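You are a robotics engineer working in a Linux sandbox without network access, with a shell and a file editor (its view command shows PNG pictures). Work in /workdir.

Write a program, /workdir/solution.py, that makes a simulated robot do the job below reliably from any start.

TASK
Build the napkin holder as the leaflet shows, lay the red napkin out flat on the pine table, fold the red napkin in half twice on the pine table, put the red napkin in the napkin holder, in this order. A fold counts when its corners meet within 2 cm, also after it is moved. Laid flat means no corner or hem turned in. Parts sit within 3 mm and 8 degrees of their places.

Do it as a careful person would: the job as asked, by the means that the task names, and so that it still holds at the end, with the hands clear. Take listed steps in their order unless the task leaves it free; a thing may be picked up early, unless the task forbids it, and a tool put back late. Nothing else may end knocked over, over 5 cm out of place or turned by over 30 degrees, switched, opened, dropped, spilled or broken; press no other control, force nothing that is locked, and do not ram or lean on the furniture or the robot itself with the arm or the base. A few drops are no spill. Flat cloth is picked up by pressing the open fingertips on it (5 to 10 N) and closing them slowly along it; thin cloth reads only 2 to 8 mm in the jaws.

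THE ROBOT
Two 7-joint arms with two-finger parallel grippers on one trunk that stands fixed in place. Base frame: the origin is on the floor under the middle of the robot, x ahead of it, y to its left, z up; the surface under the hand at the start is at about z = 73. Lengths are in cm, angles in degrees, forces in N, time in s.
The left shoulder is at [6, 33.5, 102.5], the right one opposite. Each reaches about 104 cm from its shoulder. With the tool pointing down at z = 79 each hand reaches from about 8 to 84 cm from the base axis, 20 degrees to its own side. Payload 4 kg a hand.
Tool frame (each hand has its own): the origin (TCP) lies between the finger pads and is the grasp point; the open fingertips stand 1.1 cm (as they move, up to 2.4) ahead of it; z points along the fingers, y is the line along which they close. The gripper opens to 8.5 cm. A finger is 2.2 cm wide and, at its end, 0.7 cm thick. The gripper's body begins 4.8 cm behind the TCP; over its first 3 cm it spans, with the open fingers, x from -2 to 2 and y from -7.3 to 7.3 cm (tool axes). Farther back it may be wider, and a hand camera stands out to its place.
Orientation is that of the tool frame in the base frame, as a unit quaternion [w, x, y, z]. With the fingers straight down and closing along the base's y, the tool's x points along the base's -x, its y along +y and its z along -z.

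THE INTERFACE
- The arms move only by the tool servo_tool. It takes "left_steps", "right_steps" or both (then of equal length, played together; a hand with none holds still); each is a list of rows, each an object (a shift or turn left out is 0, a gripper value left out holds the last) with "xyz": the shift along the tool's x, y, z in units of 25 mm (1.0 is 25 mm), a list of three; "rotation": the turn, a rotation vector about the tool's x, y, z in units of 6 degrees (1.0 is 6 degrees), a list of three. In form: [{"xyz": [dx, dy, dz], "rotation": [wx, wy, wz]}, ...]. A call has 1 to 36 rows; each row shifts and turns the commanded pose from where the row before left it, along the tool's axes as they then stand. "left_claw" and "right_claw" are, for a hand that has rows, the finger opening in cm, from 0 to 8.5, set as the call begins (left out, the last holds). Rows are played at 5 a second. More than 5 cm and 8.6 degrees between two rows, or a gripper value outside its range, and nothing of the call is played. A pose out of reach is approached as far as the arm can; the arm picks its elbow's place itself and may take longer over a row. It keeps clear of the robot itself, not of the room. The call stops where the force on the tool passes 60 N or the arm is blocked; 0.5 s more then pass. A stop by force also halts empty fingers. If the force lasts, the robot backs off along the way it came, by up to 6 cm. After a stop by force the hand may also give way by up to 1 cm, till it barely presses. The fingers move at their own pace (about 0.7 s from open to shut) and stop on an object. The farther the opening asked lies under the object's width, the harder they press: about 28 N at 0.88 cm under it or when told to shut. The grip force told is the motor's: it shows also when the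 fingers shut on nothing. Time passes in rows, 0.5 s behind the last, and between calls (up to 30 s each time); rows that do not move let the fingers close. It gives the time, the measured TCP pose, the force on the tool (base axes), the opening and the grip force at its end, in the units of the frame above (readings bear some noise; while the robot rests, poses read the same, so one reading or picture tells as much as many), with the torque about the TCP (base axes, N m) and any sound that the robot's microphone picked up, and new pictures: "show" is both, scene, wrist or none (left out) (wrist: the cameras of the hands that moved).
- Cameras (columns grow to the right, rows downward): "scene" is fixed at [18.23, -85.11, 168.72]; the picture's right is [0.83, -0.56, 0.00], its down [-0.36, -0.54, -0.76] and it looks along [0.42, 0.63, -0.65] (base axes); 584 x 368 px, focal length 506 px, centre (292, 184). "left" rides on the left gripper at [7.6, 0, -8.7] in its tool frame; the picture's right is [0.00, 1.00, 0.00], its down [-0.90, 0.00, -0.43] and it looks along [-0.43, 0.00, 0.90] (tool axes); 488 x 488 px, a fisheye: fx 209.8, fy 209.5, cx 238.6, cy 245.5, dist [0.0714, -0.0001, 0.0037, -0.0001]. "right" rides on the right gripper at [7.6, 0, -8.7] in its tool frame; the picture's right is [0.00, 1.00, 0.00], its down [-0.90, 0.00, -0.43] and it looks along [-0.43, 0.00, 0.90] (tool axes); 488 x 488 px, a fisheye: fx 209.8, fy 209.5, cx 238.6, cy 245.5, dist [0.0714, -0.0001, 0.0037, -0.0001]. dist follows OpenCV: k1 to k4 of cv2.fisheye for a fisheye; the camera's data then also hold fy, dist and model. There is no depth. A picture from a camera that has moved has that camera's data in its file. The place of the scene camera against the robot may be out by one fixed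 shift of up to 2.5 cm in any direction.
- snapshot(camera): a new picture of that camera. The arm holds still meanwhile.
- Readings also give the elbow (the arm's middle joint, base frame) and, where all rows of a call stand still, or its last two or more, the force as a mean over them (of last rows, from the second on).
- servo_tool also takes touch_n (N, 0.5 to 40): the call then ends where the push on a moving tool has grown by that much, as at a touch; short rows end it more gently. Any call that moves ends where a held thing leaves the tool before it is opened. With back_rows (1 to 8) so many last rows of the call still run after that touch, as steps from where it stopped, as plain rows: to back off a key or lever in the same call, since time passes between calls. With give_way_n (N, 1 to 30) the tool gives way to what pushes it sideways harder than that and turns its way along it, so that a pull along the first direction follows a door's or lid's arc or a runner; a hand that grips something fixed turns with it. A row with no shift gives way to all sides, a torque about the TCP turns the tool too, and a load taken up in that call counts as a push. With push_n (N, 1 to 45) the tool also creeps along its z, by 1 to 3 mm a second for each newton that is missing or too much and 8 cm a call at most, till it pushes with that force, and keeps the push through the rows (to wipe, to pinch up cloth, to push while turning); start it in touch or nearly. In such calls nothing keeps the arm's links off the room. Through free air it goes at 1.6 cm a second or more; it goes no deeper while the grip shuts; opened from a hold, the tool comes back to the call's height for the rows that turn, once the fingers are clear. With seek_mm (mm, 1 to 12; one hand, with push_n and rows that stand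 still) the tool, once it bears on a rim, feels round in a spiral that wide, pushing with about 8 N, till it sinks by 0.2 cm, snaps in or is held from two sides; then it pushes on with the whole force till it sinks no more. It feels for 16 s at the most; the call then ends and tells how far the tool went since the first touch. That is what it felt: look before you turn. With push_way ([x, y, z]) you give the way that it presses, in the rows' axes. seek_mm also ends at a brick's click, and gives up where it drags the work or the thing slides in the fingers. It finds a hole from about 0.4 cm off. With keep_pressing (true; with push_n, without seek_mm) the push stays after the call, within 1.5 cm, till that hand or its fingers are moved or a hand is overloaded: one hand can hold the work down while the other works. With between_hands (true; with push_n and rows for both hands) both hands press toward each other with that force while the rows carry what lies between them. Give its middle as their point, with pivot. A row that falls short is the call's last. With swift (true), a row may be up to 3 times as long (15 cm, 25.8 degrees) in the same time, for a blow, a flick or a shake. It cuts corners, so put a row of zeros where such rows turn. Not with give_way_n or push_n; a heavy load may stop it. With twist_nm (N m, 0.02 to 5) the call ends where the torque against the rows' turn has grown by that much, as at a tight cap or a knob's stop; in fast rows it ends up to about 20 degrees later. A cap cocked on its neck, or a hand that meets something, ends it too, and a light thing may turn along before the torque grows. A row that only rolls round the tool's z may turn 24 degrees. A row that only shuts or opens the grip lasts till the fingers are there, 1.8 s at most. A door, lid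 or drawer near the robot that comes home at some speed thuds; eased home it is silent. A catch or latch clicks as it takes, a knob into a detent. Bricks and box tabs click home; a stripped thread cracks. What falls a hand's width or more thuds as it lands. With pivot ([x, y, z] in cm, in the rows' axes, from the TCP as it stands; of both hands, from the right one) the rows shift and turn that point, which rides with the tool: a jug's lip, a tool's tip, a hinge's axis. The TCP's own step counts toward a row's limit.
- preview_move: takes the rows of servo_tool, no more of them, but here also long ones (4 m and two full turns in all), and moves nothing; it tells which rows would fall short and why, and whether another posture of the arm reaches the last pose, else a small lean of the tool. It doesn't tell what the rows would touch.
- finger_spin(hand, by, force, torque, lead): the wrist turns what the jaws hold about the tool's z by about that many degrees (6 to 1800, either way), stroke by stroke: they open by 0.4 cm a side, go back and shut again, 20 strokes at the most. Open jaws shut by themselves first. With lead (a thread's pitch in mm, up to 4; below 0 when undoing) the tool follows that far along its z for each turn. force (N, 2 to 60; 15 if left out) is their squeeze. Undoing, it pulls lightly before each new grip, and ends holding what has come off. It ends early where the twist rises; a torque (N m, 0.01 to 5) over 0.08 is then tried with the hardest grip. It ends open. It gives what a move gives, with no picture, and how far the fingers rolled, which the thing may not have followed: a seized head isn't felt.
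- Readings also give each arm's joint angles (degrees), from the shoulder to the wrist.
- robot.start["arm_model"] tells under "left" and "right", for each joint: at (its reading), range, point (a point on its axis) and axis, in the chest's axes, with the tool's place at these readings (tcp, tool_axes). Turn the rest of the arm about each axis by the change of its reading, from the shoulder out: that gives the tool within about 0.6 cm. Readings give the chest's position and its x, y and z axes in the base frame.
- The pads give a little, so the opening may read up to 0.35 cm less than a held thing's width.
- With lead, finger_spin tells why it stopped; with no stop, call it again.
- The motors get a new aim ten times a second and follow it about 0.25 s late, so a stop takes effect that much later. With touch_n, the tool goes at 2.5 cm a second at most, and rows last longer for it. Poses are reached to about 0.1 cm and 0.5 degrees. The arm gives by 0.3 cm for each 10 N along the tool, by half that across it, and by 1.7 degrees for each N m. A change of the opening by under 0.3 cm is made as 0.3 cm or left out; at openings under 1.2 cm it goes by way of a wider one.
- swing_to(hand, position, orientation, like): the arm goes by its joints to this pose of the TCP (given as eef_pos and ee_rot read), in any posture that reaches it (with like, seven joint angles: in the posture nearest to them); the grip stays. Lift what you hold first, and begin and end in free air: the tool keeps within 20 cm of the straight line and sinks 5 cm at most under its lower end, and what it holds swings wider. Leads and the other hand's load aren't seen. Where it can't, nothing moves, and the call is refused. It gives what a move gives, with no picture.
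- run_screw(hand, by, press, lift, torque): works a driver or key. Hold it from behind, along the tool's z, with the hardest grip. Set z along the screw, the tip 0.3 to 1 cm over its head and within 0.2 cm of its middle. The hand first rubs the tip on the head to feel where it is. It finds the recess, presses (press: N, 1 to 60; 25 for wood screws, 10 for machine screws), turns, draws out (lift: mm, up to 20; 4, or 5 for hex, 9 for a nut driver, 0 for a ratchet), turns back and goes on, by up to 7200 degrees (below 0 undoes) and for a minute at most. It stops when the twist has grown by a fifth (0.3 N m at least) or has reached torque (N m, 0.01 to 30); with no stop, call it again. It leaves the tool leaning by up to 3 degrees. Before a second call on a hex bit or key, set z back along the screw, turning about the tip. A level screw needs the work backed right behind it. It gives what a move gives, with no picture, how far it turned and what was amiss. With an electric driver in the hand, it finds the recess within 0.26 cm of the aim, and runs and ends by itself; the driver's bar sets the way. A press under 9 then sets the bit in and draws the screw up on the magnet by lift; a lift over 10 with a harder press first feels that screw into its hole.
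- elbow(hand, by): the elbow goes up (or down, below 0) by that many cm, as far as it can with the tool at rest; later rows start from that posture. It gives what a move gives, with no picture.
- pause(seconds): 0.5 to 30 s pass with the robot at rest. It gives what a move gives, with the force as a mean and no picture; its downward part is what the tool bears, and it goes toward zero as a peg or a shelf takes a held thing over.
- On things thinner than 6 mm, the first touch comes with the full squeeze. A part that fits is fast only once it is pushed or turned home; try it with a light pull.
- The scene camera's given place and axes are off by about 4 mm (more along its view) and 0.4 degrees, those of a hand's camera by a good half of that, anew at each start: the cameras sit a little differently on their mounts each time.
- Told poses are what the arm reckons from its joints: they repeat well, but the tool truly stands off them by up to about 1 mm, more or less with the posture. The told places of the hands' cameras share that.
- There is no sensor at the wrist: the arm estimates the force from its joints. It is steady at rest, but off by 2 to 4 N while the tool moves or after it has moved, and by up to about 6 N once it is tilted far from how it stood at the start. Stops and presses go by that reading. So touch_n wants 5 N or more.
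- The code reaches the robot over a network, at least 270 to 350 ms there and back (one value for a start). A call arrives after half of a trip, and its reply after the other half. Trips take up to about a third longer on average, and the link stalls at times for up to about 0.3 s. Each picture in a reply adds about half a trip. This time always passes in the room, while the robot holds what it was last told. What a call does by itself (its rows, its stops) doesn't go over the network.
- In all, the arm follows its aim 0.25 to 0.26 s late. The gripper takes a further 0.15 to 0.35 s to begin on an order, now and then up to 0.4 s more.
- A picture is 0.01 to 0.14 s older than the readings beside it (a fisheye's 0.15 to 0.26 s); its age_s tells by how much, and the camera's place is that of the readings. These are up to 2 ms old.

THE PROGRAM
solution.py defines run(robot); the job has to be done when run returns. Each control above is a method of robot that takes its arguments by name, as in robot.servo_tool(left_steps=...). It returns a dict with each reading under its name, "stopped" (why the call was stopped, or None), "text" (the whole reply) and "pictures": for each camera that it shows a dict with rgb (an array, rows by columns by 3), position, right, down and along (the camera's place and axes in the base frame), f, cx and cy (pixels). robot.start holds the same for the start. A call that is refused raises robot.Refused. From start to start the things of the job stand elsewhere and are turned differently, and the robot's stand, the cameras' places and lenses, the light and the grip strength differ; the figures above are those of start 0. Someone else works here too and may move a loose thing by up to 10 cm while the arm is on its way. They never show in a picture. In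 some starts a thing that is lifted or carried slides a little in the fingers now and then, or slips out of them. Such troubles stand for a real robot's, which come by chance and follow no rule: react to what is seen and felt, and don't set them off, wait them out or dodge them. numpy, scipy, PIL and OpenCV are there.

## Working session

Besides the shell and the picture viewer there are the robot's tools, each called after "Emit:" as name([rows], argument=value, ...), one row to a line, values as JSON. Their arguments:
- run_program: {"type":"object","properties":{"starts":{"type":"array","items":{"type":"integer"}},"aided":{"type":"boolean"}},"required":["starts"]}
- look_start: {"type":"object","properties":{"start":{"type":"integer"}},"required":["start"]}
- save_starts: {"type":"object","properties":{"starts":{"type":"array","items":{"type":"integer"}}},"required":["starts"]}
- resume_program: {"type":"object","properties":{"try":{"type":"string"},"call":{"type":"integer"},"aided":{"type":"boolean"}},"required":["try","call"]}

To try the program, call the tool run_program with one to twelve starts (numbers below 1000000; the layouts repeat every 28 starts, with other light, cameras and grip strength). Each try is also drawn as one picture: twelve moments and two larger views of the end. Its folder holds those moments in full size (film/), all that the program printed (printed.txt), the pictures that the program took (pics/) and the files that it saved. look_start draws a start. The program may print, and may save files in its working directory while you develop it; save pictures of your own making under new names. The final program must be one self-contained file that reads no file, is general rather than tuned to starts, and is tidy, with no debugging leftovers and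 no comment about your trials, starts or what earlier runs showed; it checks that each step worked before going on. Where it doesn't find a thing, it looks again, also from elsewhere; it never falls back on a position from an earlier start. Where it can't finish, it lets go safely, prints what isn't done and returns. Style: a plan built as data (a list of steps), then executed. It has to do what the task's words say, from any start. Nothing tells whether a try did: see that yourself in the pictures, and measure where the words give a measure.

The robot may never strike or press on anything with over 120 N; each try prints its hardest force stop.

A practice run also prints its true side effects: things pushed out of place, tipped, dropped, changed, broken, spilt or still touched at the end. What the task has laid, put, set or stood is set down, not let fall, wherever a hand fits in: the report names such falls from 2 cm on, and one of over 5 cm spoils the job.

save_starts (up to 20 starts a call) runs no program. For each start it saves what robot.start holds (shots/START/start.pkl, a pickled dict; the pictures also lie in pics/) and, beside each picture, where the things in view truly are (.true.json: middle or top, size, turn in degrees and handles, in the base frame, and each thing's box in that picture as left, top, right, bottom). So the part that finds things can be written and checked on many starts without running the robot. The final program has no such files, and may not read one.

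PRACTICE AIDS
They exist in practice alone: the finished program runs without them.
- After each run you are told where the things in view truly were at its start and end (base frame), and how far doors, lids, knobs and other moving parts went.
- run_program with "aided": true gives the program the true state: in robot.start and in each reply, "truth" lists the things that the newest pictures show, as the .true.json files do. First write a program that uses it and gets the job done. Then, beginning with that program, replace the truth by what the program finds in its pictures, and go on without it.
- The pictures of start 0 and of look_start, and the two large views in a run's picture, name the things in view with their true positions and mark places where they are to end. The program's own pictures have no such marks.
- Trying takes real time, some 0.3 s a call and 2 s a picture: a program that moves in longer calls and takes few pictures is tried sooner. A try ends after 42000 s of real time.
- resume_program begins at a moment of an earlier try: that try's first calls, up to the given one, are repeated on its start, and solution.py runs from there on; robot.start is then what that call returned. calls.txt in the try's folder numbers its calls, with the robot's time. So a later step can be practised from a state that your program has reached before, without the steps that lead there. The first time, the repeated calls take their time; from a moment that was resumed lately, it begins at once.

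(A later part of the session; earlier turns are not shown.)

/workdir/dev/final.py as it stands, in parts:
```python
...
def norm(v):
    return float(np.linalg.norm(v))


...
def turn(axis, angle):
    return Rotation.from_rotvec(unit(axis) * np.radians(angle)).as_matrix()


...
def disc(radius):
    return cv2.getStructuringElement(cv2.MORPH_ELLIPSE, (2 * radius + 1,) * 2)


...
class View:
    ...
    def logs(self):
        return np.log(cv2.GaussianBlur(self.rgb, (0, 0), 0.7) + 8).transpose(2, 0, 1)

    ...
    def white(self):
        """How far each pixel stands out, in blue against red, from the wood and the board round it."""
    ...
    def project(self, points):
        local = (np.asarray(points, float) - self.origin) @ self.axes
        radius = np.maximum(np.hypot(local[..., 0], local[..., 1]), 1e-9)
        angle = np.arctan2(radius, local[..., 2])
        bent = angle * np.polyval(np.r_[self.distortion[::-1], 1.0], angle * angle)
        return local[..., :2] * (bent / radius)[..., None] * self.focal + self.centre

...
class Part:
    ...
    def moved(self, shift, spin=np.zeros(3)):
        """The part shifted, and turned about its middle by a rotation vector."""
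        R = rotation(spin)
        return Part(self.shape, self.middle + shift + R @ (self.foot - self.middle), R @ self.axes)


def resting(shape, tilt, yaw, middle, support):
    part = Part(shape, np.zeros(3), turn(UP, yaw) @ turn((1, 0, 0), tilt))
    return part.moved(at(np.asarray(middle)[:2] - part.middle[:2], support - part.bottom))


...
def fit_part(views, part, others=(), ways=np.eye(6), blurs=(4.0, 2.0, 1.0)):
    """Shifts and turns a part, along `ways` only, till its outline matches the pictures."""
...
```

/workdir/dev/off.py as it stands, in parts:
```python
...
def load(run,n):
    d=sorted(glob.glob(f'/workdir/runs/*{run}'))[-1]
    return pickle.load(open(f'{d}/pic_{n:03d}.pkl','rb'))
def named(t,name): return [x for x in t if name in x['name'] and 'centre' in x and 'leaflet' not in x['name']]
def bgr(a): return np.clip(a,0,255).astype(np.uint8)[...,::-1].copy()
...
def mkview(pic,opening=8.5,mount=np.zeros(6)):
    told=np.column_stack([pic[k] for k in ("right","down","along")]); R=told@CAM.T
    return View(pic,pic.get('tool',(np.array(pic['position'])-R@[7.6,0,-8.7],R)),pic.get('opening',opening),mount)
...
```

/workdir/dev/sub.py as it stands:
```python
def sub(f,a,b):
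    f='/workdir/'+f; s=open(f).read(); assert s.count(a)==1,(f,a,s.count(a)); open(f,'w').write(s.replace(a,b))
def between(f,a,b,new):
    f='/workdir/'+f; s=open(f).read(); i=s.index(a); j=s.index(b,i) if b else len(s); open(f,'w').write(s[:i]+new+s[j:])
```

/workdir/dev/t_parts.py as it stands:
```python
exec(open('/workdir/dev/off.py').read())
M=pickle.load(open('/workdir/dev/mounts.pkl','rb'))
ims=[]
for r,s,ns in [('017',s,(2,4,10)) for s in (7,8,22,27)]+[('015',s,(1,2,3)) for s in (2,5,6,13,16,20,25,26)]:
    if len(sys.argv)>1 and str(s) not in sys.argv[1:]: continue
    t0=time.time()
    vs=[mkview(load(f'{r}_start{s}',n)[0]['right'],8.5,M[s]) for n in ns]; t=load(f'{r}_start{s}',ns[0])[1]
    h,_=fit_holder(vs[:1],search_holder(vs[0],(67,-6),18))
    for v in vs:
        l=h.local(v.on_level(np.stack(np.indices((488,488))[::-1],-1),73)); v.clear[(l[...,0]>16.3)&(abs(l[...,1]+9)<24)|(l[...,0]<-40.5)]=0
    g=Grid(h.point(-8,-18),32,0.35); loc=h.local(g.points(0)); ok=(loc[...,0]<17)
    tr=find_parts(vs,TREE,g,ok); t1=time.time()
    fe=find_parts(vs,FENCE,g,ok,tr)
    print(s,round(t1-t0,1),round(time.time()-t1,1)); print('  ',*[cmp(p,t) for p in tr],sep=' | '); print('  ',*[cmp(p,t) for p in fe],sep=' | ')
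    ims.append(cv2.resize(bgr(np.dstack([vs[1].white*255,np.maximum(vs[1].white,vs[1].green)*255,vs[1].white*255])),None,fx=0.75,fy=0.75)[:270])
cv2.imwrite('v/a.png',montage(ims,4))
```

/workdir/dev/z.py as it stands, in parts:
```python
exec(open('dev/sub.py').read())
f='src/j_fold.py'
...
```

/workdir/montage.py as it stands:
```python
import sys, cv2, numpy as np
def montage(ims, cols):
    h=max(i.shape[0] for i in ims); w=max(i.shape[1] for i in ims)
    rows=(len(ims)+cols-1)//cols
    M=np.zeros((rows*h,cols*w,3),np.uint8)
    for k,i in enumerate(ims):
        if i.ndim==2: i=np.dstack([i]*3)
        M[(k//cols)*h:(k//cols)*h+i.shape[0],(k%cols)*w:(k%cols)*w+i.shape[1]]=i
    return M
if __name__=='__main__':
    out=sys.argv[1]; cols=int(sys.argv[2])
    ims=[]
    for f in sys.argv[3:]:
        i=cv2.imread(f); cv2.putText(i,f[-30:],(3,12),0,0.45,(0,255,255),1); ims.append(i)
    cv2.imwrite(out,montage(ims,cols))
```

```bash
cd /workdir && cat > /tmp/t.py <<'EOF'
exec(open('/workdir/dev/off.py').read())
v=mkview(load('069_start1086',120)[0]['right'],8.5)
c=v.project([78.9,-30.6,76.3]).astype(int)
red, blue, seen = v.true_red, v.logs[2], v.clear > 0.5
tint = np.float32(blue - red + 0.15 * np.minimum(red, np.percentile(red[seen], 40)))
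for dy in (0,4,8):
  print(dy)
  for x in range(c[0]-60,c[0]+50,5): print(x-c[0],v.rgb[c[1]+dy,x].astype(int),round(float(tint[c[1]+dy,x]),2),round(float(v.white[c[1]+dy,x]),1),end=' | ')
  print()
cv2.imwrite('v/a.png',np.hstack([bgr(v.rgb),bgr(np.dstack([(tint-0.1)*350]*3)),bgr(np.dstack([v.white*255]*3))]))
EOF
python /tmp/t.py
```

```text
0
-60 [252 237 193] 0.4 0.0 | -55 [244 231 187] 0.39 0.0 | -50 [248 236 191] 0.39 0.0 | -45 [89 72 43] 0.04 0.0 | -40 [57 46 29] 0.07 0.0 | -35 [49 38 30] 0.22 0.0 | -30 [96 83 71] 0.42 0.4 | -25 [109  95  85] 0.49 0.7 | -20 [129 115 105] 0.55 1.0 | -15 [127 112 102] 0.54 1.0 | -10 [123 109  99] 0.54 1.0 | -5 [213 215 206] 0.71 1.0 | 0 [138 134 121] 0.62 1.0 | 5 [101  98  82] 0.52 0.9 | 10 [ 97 100  94] 0.68 1.0 | 15 [37 35 25] 0.29 0.0 | 20 [38 28 22] 0.16 0.0 | 25 [53 44 36] 0.28 0.0 | 30 [66 51 45] 0.33 0.0 | 35 [70 60 50] 0.36 0.0 | 40 [84 74 63] 0.42 0.0 | 45 [95 83 71] 0.43 0.0 | 
4
-60 [249 239 200] 0.36 0.0 | -55 [250 241 201] 0.35 0.0 | -50 [253 243 204] 0.34 0.0 | -45 [89 70 42] 0.07 0.0 | -40 [62 47 30] 0.03 0.0 | -35 [53 44 33] 0.22 0.0 | -30 [91 77 69] 0.44 0.5 | -25 [114 100  89] 0.5 0.8 | -20 [127 114 106] 0.57 1.0 | -15 [128 116 104] 0.55 1.0 | -10 [120 107  98] 0.54 1.0 | -5 [164 157 148] 0.65 1.0 | 0 [222 225 214] 0.7 1.0 | 5 [177 179 172] 0.7 1.0 | 10 [102 106 102] 0.71 1.0 | 15 [31 29 20] 0.24 0.0 | 20 [37 30 21] 0.13 0.0 | 25 [48 43 34] 0.32 0.0 | 30 [62 52 42] 0.32 0.0 | 35 [68 59 48] 0.36 0.0 | 40 [83 70 62] 0.41 0.0 | 45 [100  89  79] 0.47 0.0 | 
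8
-60 [255 246 208] 0.36 0.0 | -55 [251 243 204] 0.34 0.0 | -50 [252 244 208] 0.34 0.0 | -45 [89 71 43] 0.08 0.0 | -40 [59 46 30] 0.04 0.0 | -35 [53 41 33] 0.22 0.0 | -30 [95 83 74] 0.47 0.7 | -25 [115 101  91] 0.52 0.9 | -20 [128 116 107] 0.56 1.0 | -15 [123 109 101] 0.55 1.0 | -10 [125 112 102] 0.55 1.0 | -5 [113 102  91] 0.55 1.0 | 0 [242 239 235] 0.72 1.0 | 5 [202 209 205] 0.75 1.0 | 10 [186 193 190] 0.76 1.0 | 15 [32 27 19] 0.23 0.0 | 20 [36 31 23] 0.21 0.0 | 25 [48 39 34] 0.32 0.0 | 30 [61 51 43] 0.34 0.0 | 35 [71 60 53] 0.38 0.0 | 40 [79 66 59] 0.41 0.0 | 45 [99 87 76] 0.46 0.0 | 
```

View /workdir/v/a.png

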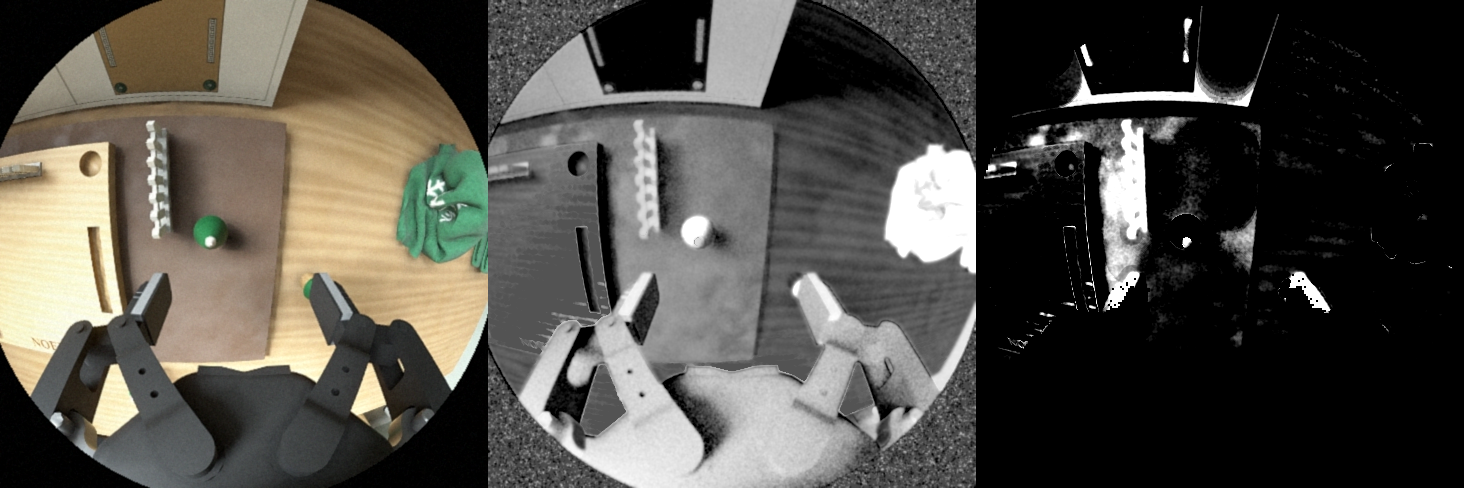

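```bash
cd /workdir && cat > dev/t_white.py <<'EOF'
exec(open('/workdir/dev/off.py').read())
import re,os
from multiprocessing import Pool
cv2.setNumThreads(1)
C=pickle.load(open('dev/close.pkl','rb'))
def base(v):
    red, blue, seen = v.true_red, v.logs[2], v.clear > 0.5
    tint = np.float32(blue - red + 0.15 * np.minimum(red, np.percentile(red[seen], 40)))
    usable = (cv2.dilate(v.any_green, disc(1)) < 0.6) & seen
    smooth = cv2.GaussianBlur(tint, (0, 0), 1.5)
    crest = cv2.dilate(np.where(usable, smooth, np.float32(-9)), disc(7))
    ground = np.where(usable, cv2.erode(crest, disc(7)), np.float32(9))
    ground = cv2.dilate(cv2.erode(ground, disc(30)), disc(30))
    return tint,usable,smooth,crest,ground
def w0(v,b):
    tint,usable,smooth,crest,ground=b
    return np.clip((tint - ground - 0.03) / np.clip(crest - ground - 0.05, 0.13, 0.18), 0, 1) * usable
def wide(k,r=18):
    def f(v,b):
        tint,usable,smooth,crest,ground=b
        inner=cv2.erode(np.uint8(usable),disc(4))>0
        top=cv2.dilate(np.where(inner,cv2.GaussianBlur(tint,(0,0),2.0),np.float32(-9)),disc(r+7))
        ground=np.maximum(ground,top-k)
        return np.clip((tint - ground - 0.03) / np.clip(crest - ground - 0.05, 0.13, 0.18), 0, 1) * usable
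    return f
V={'old':w0,'k.30':wide(.30),'k.25':wide(.25)}
exec(open('dev/white_variants.py').read()) if os.path.exists('dev/white_variants.py') else None
def case(c):
    run,ns,M,l=c
    try:
        ds=[load(run,n) for n in ns]; t=ds[-1][1]
        vs=[mkview(d[0]['right'],8.5,M) for d in ds]
    except Exception as e: return None
    p,R=vs[-1].tool; tgt=p+R[:,2]*(p[2]-76)/-R[2,2]+2*R[:,0]
    al=named(t,'fence')+named(t,'tree')
    if not al: return None
    b=min(al,key=lambda x:norm(np.array(x['centre'][:2])-tgt[:2]))
    if 'fence' not in b['name'] or b['tilt']>5 or norm(np.array(b['centre'][:2])-tgt[:2])>5: return None
    up=Part(FENCE,np.array(b['centre'])-(0,0,2.1),turn(UP,b['yaw'])); bs=[base(v) for v in vs]; res={}
    sup=min(SUPPORTS,key=lambda s:abs(s-up.foot[2]))
    for k,f in V.items():
        for v,bb in zip(vs,bs): v.__dict__['white']=np.float32(f(v,bb))
        a=fit_part(vs,up.moved(np.array([.3,.3,0])),(),LEVEL_WAYS)
        ly=max(fit_part(vs,resting(FENCE,97,b['yaw']+m,up.middle,sup),(),LEVEL_WAYS).match for m in (0,180))
        e=(a.foot-up.foot)@up.axes
        res[k]=(a.match,a.match-ly,abs(e[0]),abs(e[1]))
    return run,ns,res
if __name__=='__main__':
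    last={}
    for c in C: last[c[0].split('_')[1]]=c[0]
    C=[c for c in C if last[c[0].split('_')[1]]==c[0] and not (c[0]=='069_start1086' and c[1][0]>124)]
    with Pool(2) as P: R=[r for r in P.map(case,C) if r]
    print(len(C),len(R))
    for k in V:
        A=np.array([r[2][k] for r in R])
        print(k,'match',np.round(np.percentile(A[:,0],(0,5,20,50)),2),'margin',np.round(np.percentile(A[:,1],(0,5,20,50)),2),'ex',np.round(np.percentile(A[:,2],(50,90,100)),2),'ey',np.round(np.percentile(A[:,3],(50,90,100)),2))
        print('   worst',[(r[0][-6:],r[1][0],round(r[2][k][0],2),round(r[2][k][1],2)) for r in sorted(R,key=lambda r:r[2][k][1])[:5]])
EOF
time python dev/t_white.py
```

```text
527 181
old match [0.63 0.69 0.8  0.85] margin [-0.    0.2   0.29  0.34] ex [0.05 0.15 0.32] ey [0.07 0.18 0.43]
   worst [('rt1086', 124, 0.65, -0.0), ('rt1086', 25, 0.63, -0.0), ('rt1086', 116, 0.65, -0.0), ('rt1086', 66, 0.64, 0.0), ('tart17', 23, 0.72, 0.12)]
k.30 match [0.55 0.67 0.75 0.84] margin [0.19 0.26 0.32 0.37] ex [0.06 0.18 0.32] ey [0.08 0.18 0.24]
   worst [('rt1086', 25, 0.7, 0.19), ('rt1086', 116, 0.72, 0.2), ('rt1086', 124, 0.73, 0.21), ('tart20', 116, 0.75, 0.21), ('rt1086', 66, 0.72, 0.21)]
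k.25 match [0.45 0.55 0.69 0.77] margin [0.19 0.23 0.29 0.35] ex [0.08 0.23 0.7 ] ey [0.08 0.19 0.27]
   worst [('art285', 87, 0.45, 0.19), ('art288', 117, 0.5, 0.2), ('tart20', 116, 0.71, 0.21), ('tart10', 156, 0.51, 0.21), ('art290', 69, 0.55, 0.21)]
real	1m18.298s
user	2m13.451s
sys	0m4.687s
```

```bash
cd /workdir && cat > dev/white_variants.py <<'EOF'
def lit(k,r=18,d=0.25):
    def f(v,b):
        tint,usable,smooth,crest,ground=b
        inner=cv2.erode(np.uint8(usable),disc(4))>0
        top=cv2.dilate(np.where(inner,cv2.GaussianBlur(tint,(0,0),2.0),np.float32(-9)),disc(r+7))
        near=cv2.dilate(np.where(usable&(ground<5),ground,np.float32(-9)),disc(60))
        ground=np.maximum(ground,np.minimum(near,top-k))
        return np.clip((tint - ground - 0.03) / np.clip(crest - ground - 0.05, 0.13, 0.18), 0, 1) * usable
    return f
V={'k.33':wide(.33),'k.36':wide(.36),'n.25':lit(.25),'n.3':lit(.3)}
EOF
time python dev/t_white.py
```

```text
527 181
k.33 match [0.58 0.7  0.78 0.85] margin [0.12 0.25 0.32 0.36] ex [0.06 0.17 0.31] ey [0.07 0.17 0.28]
   worst [('rt1086', 25, 0.69, 0.12), ('rt1086', 124, 0.71, 0.13), ('rt1086', 116, 0.71, 0.13), ('rt1086', 66, 0.7, 0.14), ('rt1086', 29, 0.72, 0.2)]
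k.36 match [0.61 0.67 0.8  0.86] margin [0.04 0.25 0.31 0.36] ex [0.06 0.17 0.32] ey [0.07 0.18 0.36]
   worst [('rt1086', 25, 0.66, 0.04), ('rt1086', 116, 0.67, 0.05), ('rt1086', 124, 0.67, 0.05), ('rt1086', 66, 0.67, 0.06), ('tart17', 23, 0.72, 0.14)]
n.25 match [0.59 0.68 0.76 0.84] margin [0.22 0.26 0.32 0.36] ex [0.06 0.17 0.31] ey [0.07 0.17 0.25]
   worst [('tart20', 116, 0.73, 0.22), ('rt1086', 90, 0.59, 0.25), ('art285', 87, 0.62, 0.25), ('art290', 23, 0.62, 0.25), ('tart10', 119, 0.64, 0.25)]
n.3 match [0.62 0.7  0.79 0.86] margin [0.18 0.26 0.32 0.36] ex [0.06 0.17 0.3 ] ey [0.07 0.17 0.25]
   worst [('rt1086', 25, 0.7, 0.18), ('rt1086', 116, 0.72, 0.19), ('rt1086', 66, 0.71, 0.2), ('rt1086', 124, 0.72, 0.2), ('tart20', 116, 0.76, 0.22)]
real	2m31.723s
user	4m30.227s
sys	0m4.912s
```

```bash
cd /workdir && python dev/t_parts.py > /tmp/old.txt 2>&1; python - <<'EOF'
exec(open('dev/sub.py').read())
sub('c_view.py','''        ground = cv2.dilate(cv2.erode(ground, disc(30)), disc(30))
''','''        ground = cv2.dilate(cv2.erode(ground, disc(30)), disc(30))
        # A narrow strip of the board is told from white by the wider board and the whiter fence near it.
        board = ndimage.maximum_filter(np.where(usable & (ground < 9), ground, -9), 111)
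        whitest = ndimage.maximum_filter(np.where(cv2.erode(np.uint8(usable), disc(4)), smooth, -9), 45)
        ground = np.maximum(ground, np.minimum(board, whitest - 0.31))
''')
EOF
cat > dev/white_variants.py <<'EOF'
def cur(v,b):
    v.__dict__.pop('white',None); return v.white
V={'cur':cur}
EOF
python dev/t_white.py; python dev/t_parts.py > /tmp/new.txt 2>&1; for f in old new; do awk 'NR%3==0' /tmp/$f.txt | grep -o "t[0-9]*/[0-9.]* m[0-9.]*" | tr '\n' ' '; echo; done
```

```text
527 181
cur match [0.63 0.69 0.8  0.85] margin [-0.    0.2   0.29  0.34] ex [0.05 0.15 0.32] ey [0.07 0.18 0.43]
   worst [('rt1086', 124, 0.65, -0.0), ('rt1086', 25, 0.63, -0.0), ('rt1086', 116, 0.65, -0.0), ('rt1086', 66, 0.64, 0.0), ('tart17', 23, 0.72, 0.12)]
t0/0 m0.87 t0/0 m0.86 t97/97 m0.71 t97/97 m0.92 t0/0 m0.91 t0/0 m0.89 t0/0 m0.89 t0/0 m0.89 t97/97 m0.61 t9/13 m0.87 t0/0 m0.86 t0/0 m0.85 t0/0 m0.87 t0/0 m0.79 t0/0 m0.75 t15/12 m0.86 t97/97 m0.84 t0/0 m0.83 t0/0 m0.77 t0/0 m0.76 t0/7 m0.70 t0/0 m0.77 t0/0 m0.60 t4/0 m0.93 t5/0 m0.89 t0/0 m0.87 t3/0 m0.88 t0/0 m0.85 t0/0 m0.82 t0/0 m0.90 t0/0 m0.87 t0/0 m0.87 t0/0 m0.79 t0/0 m0.77 t0/8 m0.74 
t0/0 m0.87 t0/0 m0.86 t97/97 m0.71 t97/97 m0.92 t0/0 m0.91 t0/0 m0.89 t0/0 m0.89 t0/0 m0.89 t97/97 m0.61 t9/13 m0.87 t0/0 m0.86 t0/0 m0.85 t0/0 m0.87 t0/0 m0.79 t0/0 m0.75 t15/12 m0.86 t97/97 m0.84 t0/0 m0.83 t0/0 m0.77 t0/0 m0.76 t0/7 m0.70 t0/0 m0.77 t0/0 m0.60 t4/0 m0.93 t5/0 m0.89 t0/0 m0.87 t3/0 m0.88 t0/0 m0.85 t0/0 m0.82 t0/0 m0.90 t0/0 m0.87 t0/0 m0.87 t0/0 m0.79 t0/0 m0.77 t0/8 m0.74 Traceback (most recent call last):
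  File "<stdin>", line 2, in <module>
  File "<string>", line 2, in sub
FileNotFoundError: [Errno 2] No such file or directory: '/workdir/c_view.py'
```

```bash
cd /workdir && cat src/h_napkin.py src/i_cloth.py
```

```text
# ---------------------------------------------------------------- seeing the napkin

CLOTH_Z = TABLE_Z + 0.15
CHECK = 3.9
SIDE = 8 * CHECK
TABLE_EDGE, TABLE_END = -42.0, 58.7


def across(v):
    """The level vector a quarter turn to the left."""
    return np.array([-v[1], v[0]])


def crossing(way, point, other_way, other_point):
    """Where two level lines meet."""
    return point + way * np.linalg.lstsq(np.column_stack([way, -other_way]), other_point - point, rcond=None)[0][0]


@dataclass(eq=False)
class Corner:
    """A pointed place of the napkin's outline; `sides` lead away from it, the cloth to the left of the first."""
    tip: np.ndarray
    sides: np.ndarray
    gap: float = 0.0
    plain: float = 0.0

    def point(self, a, b):
        return self.tip + a * self.sides[0] + b * self.sides[1]


class Spread:
    """The napkin as seen from above, on the table's level."""

    def __init__(self, views, middle, z=CLOTH_Z):
        self.grid, self.z = Grid(middle, 40, 0.125), z
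        points = self.grid.points(z)
        nearness = np.array([(view.sample(view.clear, points) > 0.9) / np.linalg.norm(points - view.origin, axis=-1)
                             for view in views])
        self.seen = nearness.max(0) > 0
        self.redness = np.choose(nearness.argmax(0), [view.sample(view.redness, points) for view in views]) * self.seen
        full = np.median(np.r_[self.redness[self.redness > 0.4], 1.0])
        red = cv2.morphologyEx(np.uint8(self.redness > 0.3 * full), cv2.MORPH_OPEN, disc(1))
        outlines = cv2.findContours(cv2.morphologyEx(red, cv2.MORPH_CLOSE, disc(6)), cv2.RETR_EXTERNAL,
                                    cv2.CHAIN_APPROX_NONE)[0]
        outline = max(outlines, key=cv2.contourArea, default=np.zeros((1, 1, 2), np.int32))
        self.cloth = cv2.drawContours(np.zeros(self.grid.shape, np.float32), [outline], 0, 1, -1)
        self.area = self.cloth.sum() * self.grid.cell ** 2
        self.outline = self.evenly(self.grid.xy(outline[:, 0, ::-1]))
        ground = cv2.morphologyEx(self.redness, cv2.MORPH_CLOSE, disc(5))
        self.lines = np.clip((ground - self.redness) / np.maximum(0.5 * ground, 0.2), 0, 1) * self.cloth

    @staticmethod
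    def evenly(points):
        """A closed line, smoothed, as points a millimetre apart that run anticlockwise."""
        points = ndimage.gaussian_filter1d(points, 1.5, axis=0, mode="wrap")
        if cv2.contourArea(np.float32(points), oriented=True) < 0:
            points = points[::-1]
        run = np.r_[0, np.cumsum(np.linalg.norm(np.diff(points, axis=0), axis=1))]
        return np.column_stack([np.interp(np.arange(0, run[-1] + 0.05, 0.1), run, values) for values in points.T])

    def value(self, image, xy):
        return ndimage.map_coordinates(image, np.moveaxis(self.grid.cells(xy), -1, 0), order=1, output=float)

    @property
    def middle(self):
        return self.grid.xy(np.argwhere(self.cloth).mean(0))

    @property
    def in_full_view(self):
        rim = self.outline[:, None] + np.array([toward(angle)[:2] for angle in range(0, 360, 90)])
        return self.area > 60 and self.value(self.seen, rim).min() > 0.5

    def inside(self, margin):
        """Points on the cloth at least this far from its outline."""
        return self.grid.xy(np.argwhere(cv2.erode(self.cloth, disc(int(margin / self.grid.cell))))[::5])

    @cached_property
    def points(self):
        """All pointed places of the outline, those most like a flat corner of the napkin first."""
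        ahead, behind = (np.roll(self.outline, -shift, 0) - self.outline for shift in (25, -25))
        angle = np.degrees(np.arctan2(ahead[:, 0] * behind[:, 1] - ahead[:, 1] * behind[:, 0], np.sum(ahead * behind, 1)))
        angle = ndimage.gaussian_filter1d(angle % 360, 2, mode="wrap")
        peaks = np.flatnonzero((angle == ndimage.minimum_filter1d(angle, 41, mode="wrap")) & (angle < 135))
        return sorted(map(self.corner_at, peaks), key=lambda corner: -corner.plain)

    def corner_at(self, index):
        runs = [self.outline.take(index + way * np.arange(7, 36), 0, mode="wrap") for way in (1, -1)]
        sides = np.array([unit(run[-10:].mean(0) - run[:10].mean(0)) for run in runs])
        tip = crossing(sides[0], runs[0].mean(0), sides[1], runs[1].mean(0))
        if norm(tip - self.outline[index]) > 1.5:
            return Corner(self.outline[index], sides, 1.5)
        corner = Corner(tip, sides, np.linalg.norm(self.outline - tip, axis=1).min())
        corner.plain = self.plainness(corner)
        return corner

    def plainness(self, corner):
        """From 0 to 1, how much a corner looks like one whole check that lies flat, with bare table round it."""
        steps = np.arange(-1.0, 5.6, 0.1)
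        a, b = np.meshgrid(steps, steps, indexing="ij")
        xy = corner.point(a[..., None], b[..., None])
        lines, cloth, seen = (self.value(image, xy) for image in (self.lines, self.cloth, self.seen))
        score = np.exp(-(corner.sides[0] @ corner.sides[1] / 0.4) ** 2 - (corner.gap / 1.0) ** 2) * seen.mean() ** 4
        for image in (lines, lines.T):
            ridge = ndimage.maximum_filter1d(image[:, (steps > 0.7) & (steps < 5.2)], 4, axis=0).mean(1)
            score *= np.max(np.minimum(ridge / 0.8, 1) * np.exp(-((steps - CHECK + 0.1) / 0.9) ** 4))
        inner = (np.minimum(a, b) > 0.6) & (np.maximum(a, b) < 2.8)
        outer = (np.minimum(a, b) < -0.5) & (np.maximum(a, b) < 4)
        return float(score * np.exp(-5 * lines[inner].mean()) * (1 - cloth[outer].mean()))

    @cached_property
    def box(self):
        """The corners, anticlockwise, of the four straight lines that best follow the outline."""
        box = cv2.boxPoints(cv2.minAreaRect(np.float32(self.outline))).astype(float)
        for _ in range(2):
            ways = [unit(side) for side in np.roll(box, -1, 0) - box]
            nearest = np.argmin([np.abs((self.outline - start) @ across(way)) for start, way in zip(box, ways)], 0)
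            if np.bincount(nearest, minlength=4).min() < 20:
                break
            lines = [cv2.fitLine(np.float32(self.outline[nearest == k]) * 5, cv2.DIST_HUBER, 0, 0.01, 0.01).reshape(2, 2)
                     for k in range(4)]
            box = np.array([crossing(*lines[k - 1], *lines[k]) for k in range(4)]) / 5
        return box

    @property
    def lengths(self):
        return np.linalg.norm(np.roll(self.box, -1, 0) - self.box, axis=1)

    @property
    def dents(self):
        """For each corner of the box, how far the outline near it strays from the box."""
        box = np.float32(self.box)
        strays = np.abs([cv2.pointPolygonTest(box, point, True) for point in self.outline.tolist()])
        distances = np.linalg.norm(self.outline - self.box[:, None], axis=-1)
        return np.maximum(distances.min(1), (strays * (distances == distances.min(0))).max(1))

    @cached_property
    def checks(self):
        """The two directions of the white lines, and how far along each of them a line lies."""
        sides = np.roll(self.box, -1, 0) - self.box
        rough = np.degrees(np.angle(np.sum((sides @ (1, 1j)) ** 4))) / 4
        on_lines = self.grid.xy(np.argwhere(self.lines > 0.5)[::3])

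        def beat(angle):
            return np.exp(2j * np.pi * (on_lines @ toward(angle)[:2]) / CHECK).sum()

        yaw = max(rough + np.arange(-12, 12, 0.5), key=lambda angle: abs(beat(angle)) + abs(beat(angle + 90)))
        return np.array([toward(yaw)[:2], toward(yaw + 90)[:2]]), np.angle([beat(yaw), beat(yaw + 90)]) / (2 * np.pi) * CHECK

    def off_lines(self, points):
        """How far points lie beyond the nearest line, in both directions, if the checks are all even."""
        axes, offsets = self.checks
        return wrap(points @ axes.T - offsets, CHECK)

    @cached_property
    def square(self):
        """Where the corners would be if all of the napkin lay as its visible checks do."""
        axes, cloth, middle = self.checks[0], self.grid.xy(np.argwhere(self.cloth)[::3]), []
        for along, off in zip(axes @ cloth.T, self.off_lines(cloth.mean(0))):
            middle.append(min(along.mean() - off + CHECK * np.array([0, -1, 1]),
                              key=lambda line: np.sum(np.abs(along - line) > SIDE / 2 + 0.4)))
        return (middle + SIDE / 2 * np.array([(1, 1), (-1, 1), (-1, -1), (1, -1)])) @ axes

    @property
    def pleats(self):
        """The area of the white lines that lie out of place, as at a pleat or a turned-back corner."""
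        on_lines = self.grid.xy(np.argwhere(self.lines * cv2.erode(self.cloth, disc(8)) > 0.5))
        return np.sum(np.abs(self.off_lines(on_lines)).min(1) > 0.9) * self.grid.cell ** 2

    def shortfall(self):
        """The point of the whole napkin's rim that is farthest from any cloth, and the outline's point nearest to it."""
        rim = np.concatenate(np.linspace(self.square, np.roll(self.square, -1, 0), 12, endpoint=False))
        distances = np.linalg.norm(rim[:, None] - self.outline, axis=-1)
        worst = np.argmax(distances.min(1))
        return rim[worst], self.outline[distances[worst].argmin()]

    def is_box(self, short, long, slack):
        """Whether the outline is a clean rectangle of this size."""
        return np.abs(np.sort(self.lengths) - (short, short, long, long)).max() < slack and self.dents.max() < slack

    @property
    def is_flat(self):
        return self.is_box(SIDE - 0.3, SIDE - 0.3, 1.1) and norm(np.subtract(*self.shortfall())) < 1.4

    @property
    def mismatches(self):
        """For each corner of the box, how far from it the top layer's checks end."""
        return np.linalg.norm(self.off_lines(self.box), axis=1)

    def is_halved(self, open_side):
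        at_open_side = np.maximum(self.mismatches, self.dents)[np.argsort(self.box @ open_side)[2:]]
        return self.is_box(15.2, 30.8, 2.0) and self.pleats < 0.9 and at_open_side.max() < 1.0

    @property
    def is_quartered(self):
        return self.is_box(15.2, 15.2, 1.8) and self.pleats < 0.9 and self.mismatches.max() < 1.8

    @property
    def is_folded(self):
        return self.is_box(SIDE / 2, SIDE, 4) or self.is_box(SIDE / 2, SIDE / 2, 4)

    def lies_as_in(self, view):
        """Whether another picture shows cloth just inside this outline and none just outside it."""
        ways = np.roll(self.outline, -5, 0) - np.roll(self.outline, 5, 0)
        inward = np.c_[-ways[:, 1], ways[:, 0], 0 * ways[:, 0]] / np.linalg.norm(ways, axis=1)[:, None]
        inner, outer = (np.c_[self.outline, np.full(len(ways), self.z)] + side * inward for side in (1.0, -1.3))
        seen = np.minimum(view.sample(view.clear, inner), view.sample(view.clear, outer)) > 0.9
        seen &= np.linalg.norm(inner - view.origin, axis=1) < 2.2 * (view.origin[2] - self.z)
        agree = view.sample(view.redness, inner) - view.sample(view.redness, outer) > 0.25
        dbg('lies', seen.sum(), round(agree[seen].mean(), 2))
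        return np.sum(agree & seen) >= 0.45 * seen.sum()

    def hems(self):
        """Places along the outline, as straight `Corner`s, scored by how much they look like a flat hem."""
        along, inward = np.meshgrid(np.arange(-2.5, 2.6, 0.1), np.arange(0.6, 4.8, 0.1), indexing="ij")
        for index in range(0, len(self.outline), 15):
            run = self.outline.take(index + np.arange(-20, 21), 0, mode="wrap")
            way = unit(run[-1] - run[0])
            hem = Corner(run[20], np.array([way, across(way)]))
            lines = self.value(self.lines, hem.point(along[..., None], inward[..., None]))
            rung = ndimage.maximum_filter1d(lines[:, :24], 4, axis=0).mean(1).max()
            rail = ndimage.maximum_filter1d(lines[:, 26:], 4, axis=1).mean(0).max()
            bend = np.abs((run - run.mean(0)) @ across(way)).max()
            hem.plain = rung * rail * np.exp(-5 * max(lines[:, :24].mean() - 0.15, 0) - (bend / 0.5) ** 2)
            yield hem


def table_edge(view, middle, inward, half):
    """A point on the table's edge near `middle` and the heading from there on to the table; None if no edge shows."""
    best = (12.0, None)
    us, vs = np.arange(-7, 7, 0.15), np.arange(-half, half, 0.5)
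    for yaw in inward + np.arange(-6, 6.1, 0.25):
        points = at(middle, TABLE_Z) + us[:, None, None] * toward(yaw) + vs[:, None] * toward(yaw + 90)
        sharp, soft = (ndimage.gaussian_filter1d(view.sample(view.rgb, points)[..., 0], blur, axis=0, order=1) / 0.15
                       for blur in (2, 8))
        seen = ndimage.minimum_filter1d(view.sample(view.clear, points), 9, axis=0) > 0.9
        score = np.sum((sharp - soft) * seen, 1) / np.maximum(seen.sum(1), 30)
        if score.max() > best[0]:
            best = (score.max(), (at(middle, TABLE_Z) + us[score.argmax()] * toward(yaw), yaw))
    return best[1]


# ---------------------------------------------------------------- handling cloth

PINCH, BITE = 4.0, 2.8
WORK_MIDDLE = (-20.0, 37.0)
LANE = WORK_MIDDLE[1]
FAR_ROW = -6.0
OVERSHOOT, SLACK = 2.0, 7.0
SWAYS = rotation([(roll, pitch, 0) for pitch, roll in sorted(itertools.product(range(-60, 61, 2), range(-45, 46, 3)),
                                                             key=lambda sway: sway[0] ** 2 + 4 * sway[1] ** 2)])


@dataclass(eq=False)
class Hold:
    """Where the fingers stand, and the line along which they close, to pinch up cloth near a point of its edge."""
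    point: np.ndarray
    closing: np.ndarray
    worth: float = 0.0
    edge: np.ndarray = None


def gripper_points(p, R, opening):
    boxes = [block(*(np.linspace(low, high, 4) for low, high in box.T)) for box in gripper_boxes(opening)]
    points = np.concatenate(boxes)
    return np.r_[points, points * (1, -1, 1)] @ R.T + p


def apart(left, right):
    """Whether the hands keep clear of each other at these poses, with the arms uncrossed."""
    gap = gripper_gaps((gripper_points(*left, PINCH) - right[0]) @ right[1], gripper_boxes(PINCH)).min()
    order = wrap(bearing("right", wrist_of(*left)) - bearing("right", wrist_of(*right)))
    beyond = norm((wrist_of(*left) - SHOULDER["right"])[:2]) - norm((wrist_of(*right) - SHOULDER["right"])[:2])
    return gap > 2.5 and (order > 5 or beyond > 15 and order > -14)


def swayed(hand, tip, R, yaw):
    """The pose with the shut fingertips at a point, swayed from R, by choice along `yaw`, no more than reach needs."""
    attitudes = turn(UP, yaw) @ SWAYS @ turn(UP, -yaw) @ R
    wrists = tip - (WRIST_TO_TCP + fingertip(0)) * attitudes[:, :, 2]
    reach = np.linalg.norm(wrists - SHOULDER[hand], axis=1)
    R = attitudes[np.max([reach - WRIST_REACH + 2, 33 - reach, 25 - wrists[:, 0], 0 * reach], 0).argmin()]
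    return tip - fingertip(0) * R[:, 2], R


class Bar:
    """Both hands with cloth between them, moved as one by stages: their middle in the table's axes, height, heading."""

    def __init__(self, rig, table):
        self.rig, self.table = rig, table
        left, right = self.tips()
        self.width, yaw = norm(left - right), heading(left - right) - 90
< truncated lines 294-308 >
... / 10)) + 1
            way, self.stage = way + list(np.linspace(self.stage, stage, count + 1)[1:]), stage
        stopped = self.rig.follow({hand: [self.pose(hand, *stage) for stage in way] for hand in HANDS}, **options)
        dbg_if(stopped, 'STOP', self.stage)
        return stopped

    def lift(self, height, **options):
        return self.go((*self.stage[:2], height, self.stage[3]), **options)

    def stretch(self, width):
        """Draws the hands apart to that width, or till the cloth is taut."""
        if width > self.width:
            self.width = width
            if self.go(self.stage, step=0.3, touch_n=5):
                self.width = norm(np.subtract(*self.tips())) - 0.8


class Hands:
    """Pinching, pressing and dragging cloth on the table beside the holder."""

    def __init__(self, rig, builder):
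        self.rig, self.builder = rig, builder
        self.spread, self.open_side = None, np.zeros(2)

    @cached_property
    def table(self):
        frame = self.builder.frame
        for place in ((-26, 35), (-20, 28), (-32, 40)):
            if edge := table_edge(self.view_from(frame.point(*place)), frame.point(TABLE_EDGE, 35), frame.yaw, 20):
                point, yaw = edge
                return Holder((point - TABLE_EDGE * toward(yaw) - 35 * toward(yaw + 90))[:2], yaw)
        raise Trouble("the table's edge isn't to be seen")

    def spot(self, u, v):
        return self.table.point(u, v)[:2]

    def way(self, angle):
        return toward(self.table.yaw + angle)[:2]

    def view_from(self, xy, height=110.0):
        """A picture from the left hand's camera, with the right hand out of the way."""
        rig, frame = self.rig, self.builder.frame
        aside = drawn_in("right", frame.point(-22, -20, 98), attitude(15, 10, 15))
        if rig.place("right")[1] > aside[1] + 2:
            rig.travel("right", aside, attitude(15, 10, 15), height=92)
        rig.unwind("right", 75)
        cramped = max(38 - norm((at(xy, 0) - SHOULDER["left"])[:2]), 0)
        return rig.look_down("left", at(xy, height) + cramped * toward(frame.yaw), frame.yaw, 7 - min(2 * cramped, 13), WIDE)

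    def look(self, around=None, z=CLOTH_Z, height=110.0):
        """The napkin, seen whole from above."""
        spots = [self.spot(*place) for place in ((8, 34), WORK_MIDDLE, (-15, 5), (20, 40))]
        spots = ([] if around is None else [around]) + spots
        for attempt in range(8):
            middle = spots.pop(0)
            view = self.view_from(middle - self.way(0), height)
            spread = Spread([view], middle, z)
            dbg_look(spread, view)
            if spread.area > 60 and norm(spread.middle - middle) < (10 if spread.in_full_view else 2 * (attempt > 1)):
                self.spread = spread
                return spread
            spots, height = [spread.middle] + spots if spread.area > 30 else spots + [middle], 110.0
        raise Trouble("the napkin isn't to be seen")

    def stands(self, hand, xy, closing, opening=PINCH):
        """(cost, place, attitude) for either way round to set both fingertips down at a point, where in reach."""
        z = HOLDER_TOP if np.abs(self.builder.holder.local(xy)).max() < HOLDER_HALF - 3 else TABLE_Z
        obstacles, found = self.builder.obstacles(), []
        obstacles = obstacles[(np.linalg.norm(obstacles[:, :2] - xy, axis=1) < 32) & (obstacles[:, 2] > z + 0.1)]
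        for yaw in heading(closing) + np.array([-90, 90]):
            for lean in sorted(range(-25, 46, 5), key=abs):
                R = attitude(yaw, lean, yaw)
                p = touching(xy, R, opening, z)
                room = gripper_gaps((obstacles - p) @ R, gripper_boxes(opening)).min(initial=9)
                if room > 0.6 and all(reachable(hand, p + lift * UP, R, WRIST_REACH - 0.7) for lift in (0, 3)):
                    found.append(((lean / 25) ** 2 + (wrap(yaw - bearing(hand, p)) / 90) ** 2, p, R))
                    break
        return sorted(found, key=lambda stand: stand[0])

    def plan_pair(self, pair, opening=PINCH):
        """Each hand's pose at its hold, such that the hands can then turn to stand side by side, or None."""
        spin, options = wrap(self.table.yaw + 90 - heading(pair[0].point - pair[1].point)), []
        for hand, hold, side in zip(HANDS, pair, (90, -90)):
            middle = bearing(hand, self.spot(*WORK_MIDDLE) + 15 * self.way(side))
            options.append([(cost + ((wrap(split_attitude(R)[0] - middle) + spin) / 100) ** 4, (p, R))
                            for cost, p, R in self.stands(hand, hold.point, hold.closing, opening)])
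        plans = [(left[0] + right[0], {"left": left[1], "right": right[1]})
                 for left, right in itertools.product(*options) if apart(left[1], right[1])]
        return min(plans, key=lambda plan: plan[0], default=(0, None))[1]

    def hover(self, poses, opening):
        """Brings the hands over their poses; tells whether they got there and the napkin still lies as last seen."""
        rig = self.rig
        stopped = any(rig.follow({hand: rig.over(hand, p + 4 * UP, R, 88.0)}, claws={hand: opening})
                      for hand, (p, R) in poses.items())
        if stopped or not self.spread.lies_as_in(rig.view("left")):
            self.rise(poses)
            for hand in poses if stopped else ():
                rig.unwind(hand, 0)
            return False
        return True

    def press(self, hand, p, R, force):
        """Sets the hovering fingertips down where `touching` has put them, and presses."""
        self.rig.move(hand, p + 0.7 * UP, R, step=1.5)
        self.rig.stay([hand], 5, push_n=force, push_way=downward(R))

    def has_cloth(self, hand):
        return self.rig.opening(hand) > 0.1

    def pinch_up(self, poses, opening=PINCH, force=7.0, widths=(0.1, 2.0)):
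        """Pinches up the cloth with each of the hands; tells whether they all have it."""
        rig = self.rig
        if not self.hover(poses, opening):
            return False
        for hand, (p, R) in poses.items():
            self.press(hand, p, R, force)
        rig.stay(poses, 4, claw=0, push_n=force)
        rig.follow({hand: [(rig.place(hand) + UP, None)] for hand in poses}, step=1)
        dbg('pinched', [rig.opening(hand) for hand in poses])
        if all(widths[0] < rig.opening(hand) < widths[1] for hand in poses):
            return True
        self.release(poses, opening)
        return False

    def rise(self, hands, by=8.0):
        poses = {hand: self.rig.pose(hand) for hand in hands}
        self.rig.follow({hand: [(p + 2 * UP, R), (drawn_in(hand, p + by * UP, R), R)] for hand, (p, R) in poses.items()},
                        step=2.5)

    def release(self, hands, opening=PINCH):
        self.rig.stay(hands, 4, claw=opening)
        self.rise(hands)

    def fetch(self, spread):
        """Slides the napkin to where both hands reach it."""
        by = self.spot(*WORK_MIDDLE) - spread.middle
        corners = [corner.point(3.5, 3.5) for corner in spread.points if corner.plain > 0.4]
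        ahead = [point for point in corners if unit(point - spread.middle) @ unit(by) > 0.3]
        inner = sorted(spread.inside(2.75), key=lambda point: 2 * abs((point - spread.middle) @ across(by)) - point @ by)
        for point in ahead + inner[::5]:
            for _, p, R in self.stands("left", point, across(toward(bearing("left", point))), 0.0):
                if reachable("left", p + at(by, 0), R):
                    if self.hover({"left": (p, R)}, 0.0):
                        self.press("left", p, R, 6.0)
                        self.rig.shift("left", at(by, 0), step=1.8, push_n=6.0, push_way=downward(R))
                        self.rise(["left"])
                    return
        raise Trouble("the napkin is out of reach")


class Spreader(Hands):
    """Lifts the napkin by one hem, lays it with that hem over the table's front edge and draws it back."""

    def holds(self, spread):
        found = []
        for corner in spread.points:
            inward = unit(corner.sides.sum(0))
            tip = corner.tip + corner.gap * inward * (corner.plain < 0.25)
            worth = 0.5 + 2 * corner.plain
            if corner.sides[0] @ corner.sides[1] > 0.6:
                found.append(Hold(tip + BITE * inward, inward, worth, tip))
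            else:
                found += [Hold(tip + BITE * side + 1.0 * sign * across(side), side, worth, tip)
                          for side, sign in zip(corner.sides, (1, -1))]
        return found + [Hold(hem.point(0, BITE), hem.sides[1], 0.8 * hem.plain, hem.tip) for hem in spread.hems()]

    def pairs(self, spread, facing):
        """Pairs of holds for the left and the right hand, the most promising first."""
        def promise(left, right):
            span = left.edge - right.edge
            inward = -across(unit(span))
            offsets = (spread.outline - right.edge) @ inward
            overhang = min(-offsets.min(), offsets.max() + 12 * (facing is None))
            square = abs(left.closing @ inward) + abs(right.closing @ inward)
            between = sum(np.linalg.norm(edges - hold.edge, axis=1) for hold in (left, right)) < norm(span) + 0.5
            hem = np.minimum(worths[between], 0.4).sum() / 3
            wanted = 0 if facing is None else 3 * unit((left.edge + right.edge) / 2 - middle) @ facing + hem
            return (left.worth + right.worth + min(norm(span), 29) / 12 - max(norm(span) - 32, 0) / 2
                    - overhang / 8 + square / 2 + wanted)

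        middle, holds = spread.middle, self.holds(spread)
        edges, worths = np.array([hold.edge for hold in holds]), np.array([hold.worth for hold in holds])
        pairs = [pair for pair in itertools.permutations(holds, 2)
                 if norm(pair[0].point - pair[1].point) > 12 and unit(pair[0].point - pair[1].point) @ self.way(110) > -0.1]
        return sorted(((promise(*pair), pair) for pair in pairs), key=lambda item: -item[0])

    def lay_over_edge(self):
        """Lifts the pinched napkin, pulls it taut and lays it toward the robot; a bunched one stays short of the edge."""
        bar = Bar(self.rig, self.table)
        u, v, _, angle = bar.stage
        bar.go((u, v, 12, angle), (-18, (v + LANE) / 2, 32, angle), (-16, LANE, 33, 0), step=2.5)
        bar.stretch(SIDE - 2.2)
        bar.go((0, LANE, 32, 0), (-3, LANE, 27, 0), (-9, LANE, 23, 0), (-22, LANE, 13, 0), step=2.0)
        laid = Spread([self.rig.view(hand) for hand in HANDS], self.spot(*WORK_MIDDLE))
        band = np.array([self.spot(u, LANE + v) for u in range(-15, -9) for v in range(-11, 12)])
        dbg('band', round(laid.value(laid.cloth, band).mean(), 2), round(laid.value(laid.seen, band).mean(), 2), round(bar.width, 1))
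        safe = laid.value(laid.cloth, band).mean() > 0.93 and bar.width > 21 and all(map(self.has_cloth, HANDS))
        bar.go((TABLE_EDGE - OVERSHOOT, LANE, 2.2, 0) if safe else (TABLE_EDGE + 10, LANE, 1, 0), step=2.0)
        self.release(HANDS)
        return safe

    def draw_back(self, spread):
        """Presses on the napkin's far corners, lets it down over the edge a little and draws it on to the table."""
        points = [max(spread.inside(1.75), key=lambda point: point @ self.way(angle)) for angle in (40, -40)]
        rows = self.table.local(points)[:, 0]
        by, slack = self.way(0) * (FAR_ROW - rows.max()), self.way(0) * np.clip(rows.min() - TABLE_EDGE - 6, 0, SLACK)
        poses = {}
        for hand, point in zip(HANDS, points):
            stands = self.stands(hand, point + by, across(toward(bearing(hand, point + by))), 0.0)
            if not stands or not reachable(hand, stands[0][1] - at(by, 0), stands[0][2]):
                return self.fetch(spread)
            poses[hand] = stands[0][1] - at(by, 0), stands[0][2]
        if not apart(*poses.values()):
            return self.fetch(spread)
        if not self.hover(poses, 0.0):
            return None
        for hand in HANDS:
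            self.press(hand, *poses[hand], 6.0)
        for shift in (-slack, slack + by):
            self.rig.follow({hand: [(self.rig.place(hand) + at(shift, 0), None)] for hand in HANDS}, step=1.5, push_n=6.0)
        self.rise(HANDS)

    def shake_out(self, spread):
        """Lifts the top layer by one corner, so that the napkin falls open, and lays it toward the robot."""
        for corner in sorted(spread.points, key=lambda corner: -corner.tip @ self.open_side * spread.is_folded):
            inward = unit(corner.sides.sum(0))
            for _, p, R in self.stands("left", corner.tip + 3.6 * inward, inward, 3.0)[:1]:
                if self.pinch_up({"left": (p, R)}, 3.0, 6.0):
                    stages = ((-18, 46), (-6, 46), (-8, 38), (-20, 18), (-36, 1.2))
                    tips = [p + 10 * UP] + [self.table.point(u, LANE, TABLE_Z + height) for u, height in stages]
                    self.rig.follow({"left": [swayed("left", tip, R, self.table.yaw) for tip in tips]}, step=2.5)
                    self.release(["left"])
                return
        self.fetch(spread)

    def spread_once(self, spread, facing=None):
        pairs = self.pairs(spread, facing)
        far = norm(spread.middle - self.spot(*WORK_MIDDLE)) > 14
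        for promise, pair in pairs[:80 * (not far)]:
            if poses := self.plan_pair(pair):
                dbg_pair(pair)
                if self.pinch_up(poses) and self.lay_over_edge():
                    self.draw_back(self.look(self.spot(-29, LANE)))
                return
        self.fetch(spread)

    def lay_flat(self):
        """Works on the napkin till it lies flat within both hands' reach."""
        middle, areas = self.spot(*WORK_MIDDLE), []
        for attempt in range(20):
            self.rig.unwind("left", 65)
            spread = self.look(middle if attempt else self.spread and self.spread.middle)
            if spread.is_flat and norm(spread.middle - middle) < 10:
                return True
            in_holder = np.abs(self.builder.holder.local(spread.outline)).max(1).min() < HOLDER_HALF
            stuck = len(areas) > 3 and max(spread.area, *areas[-3:]) < min(1.1 * max(areas[:-3]), 0.8 * SIDE ** 2)
            if not in_holder and (spread.is_flat or norm(spread.middle - middle) > 14):
                self.fetch(spread)
            elif attempt < 2 and spread.is_box(SIDE / 2, SIDE, 3):
                self.spread_once(spread, self.open_side)
            elif in_holder or spread.is_folded or stuck:
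                self.shake_out(spread)
                areas = []
            else:
                if spread.area > 0.8 * SIDE ** 2:
                    facing = self.way(0 if len(areas) % 4 == 3 else -90)
                else:
                    facing = unit(unit(spread.points[0].tip - spread.middle) + self.way(0) / 2) if areas else None
                self.spread_once(spread, facing)
                areas.append(spread.area)
        return False
```

```bash
cd /workdir && python - <<'EOF'
exec(open('dev/sub.py').read())
sub('src/c_view.py','''        ground = cv2.dilate(cv2.erode(ground, disc(30)), disc(30))
''','''        ground = cv2.dilate(cv2.erode(ground, disc(30)), disc(30))
        # A narrow strip of the board is told from white by the wider board and the whiter fence near it.
        board = ndimage.maximum_filter(np.where(usable & (ground < 9), ground, -9), 111)
        whitest = ndimage.maximum_filter(np.where(cv2.erode(np.uint8(usable), disc(4)), smooth, -9), 45)
        ground = np.maximum(ground, np.minimum(board, whitest - 0.31))
''')
EOF
head -5 dev/dv.py; python dev/t_white.py; python dev/t_parts.py > /tmp/new.txt 2>&1; for f in new; do awk 'NR%3==0' /tmp/$f.txt | grep -o "t[0-9]*/[0-9.]* m[0-9.]*" | tr '\n' ' '; echo; done
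```

```text
# development helpers: loads the sources, logs every call to log.txt
import glob, time, pickle
for _f in sorted(glob.glob('/workdir/src/*.py')): exec(compile(open(_f).read(),_f,'exec'))
class Spy:
    def __init__(s,robot):
527 181
cur match [0.62 0.7  0.77 0.85] margin [0.17 0.26 0.32 0.36] ex [0.06 0.17 0.3 ] ey [0.07 0.17 0.25]
   worst [('rt1086', 25, 0.7, 0.17), ('rt1086', 116, 0.72, 0.19), ('rt1086', 124, 0.72, 0.19), ('rt1086', 66, 0.71, 0.19), ('tart20', 116, 0.75, 0.21)]
t0/0 m0.91 t0/0 m0.86 t97/97 m0.71 t0/0 m0.93 t0/0 m0.91 t97/97 m0.89 t0/0 m0.91 t0/0 m0.88 t97/97 m0.58 t0/0 m0.88 t12/13 m0.87 t0/0 m0.84 t0/0 m0.83 t0/0 m0.81 t0/0 m0.75 t14/12 m0.86 t0/0 m0.85 t97/97 m0.84 t0/0 m0.77 t0/0 m0.73 t0/7 m0.68 t0/0 m0.78 t0/0 m0.60 t0/0 m0.91 t0/0 m0.90 t0/0 m0.87 t0/0 m0.85 t0/0 m0.79 t0/0 m0.79 t0/0 m0.87 t0/0 m0.87 t0/0 m0.87 t0/0 m0.78 t0/0 m0.77 t0/8 m0.74 
```

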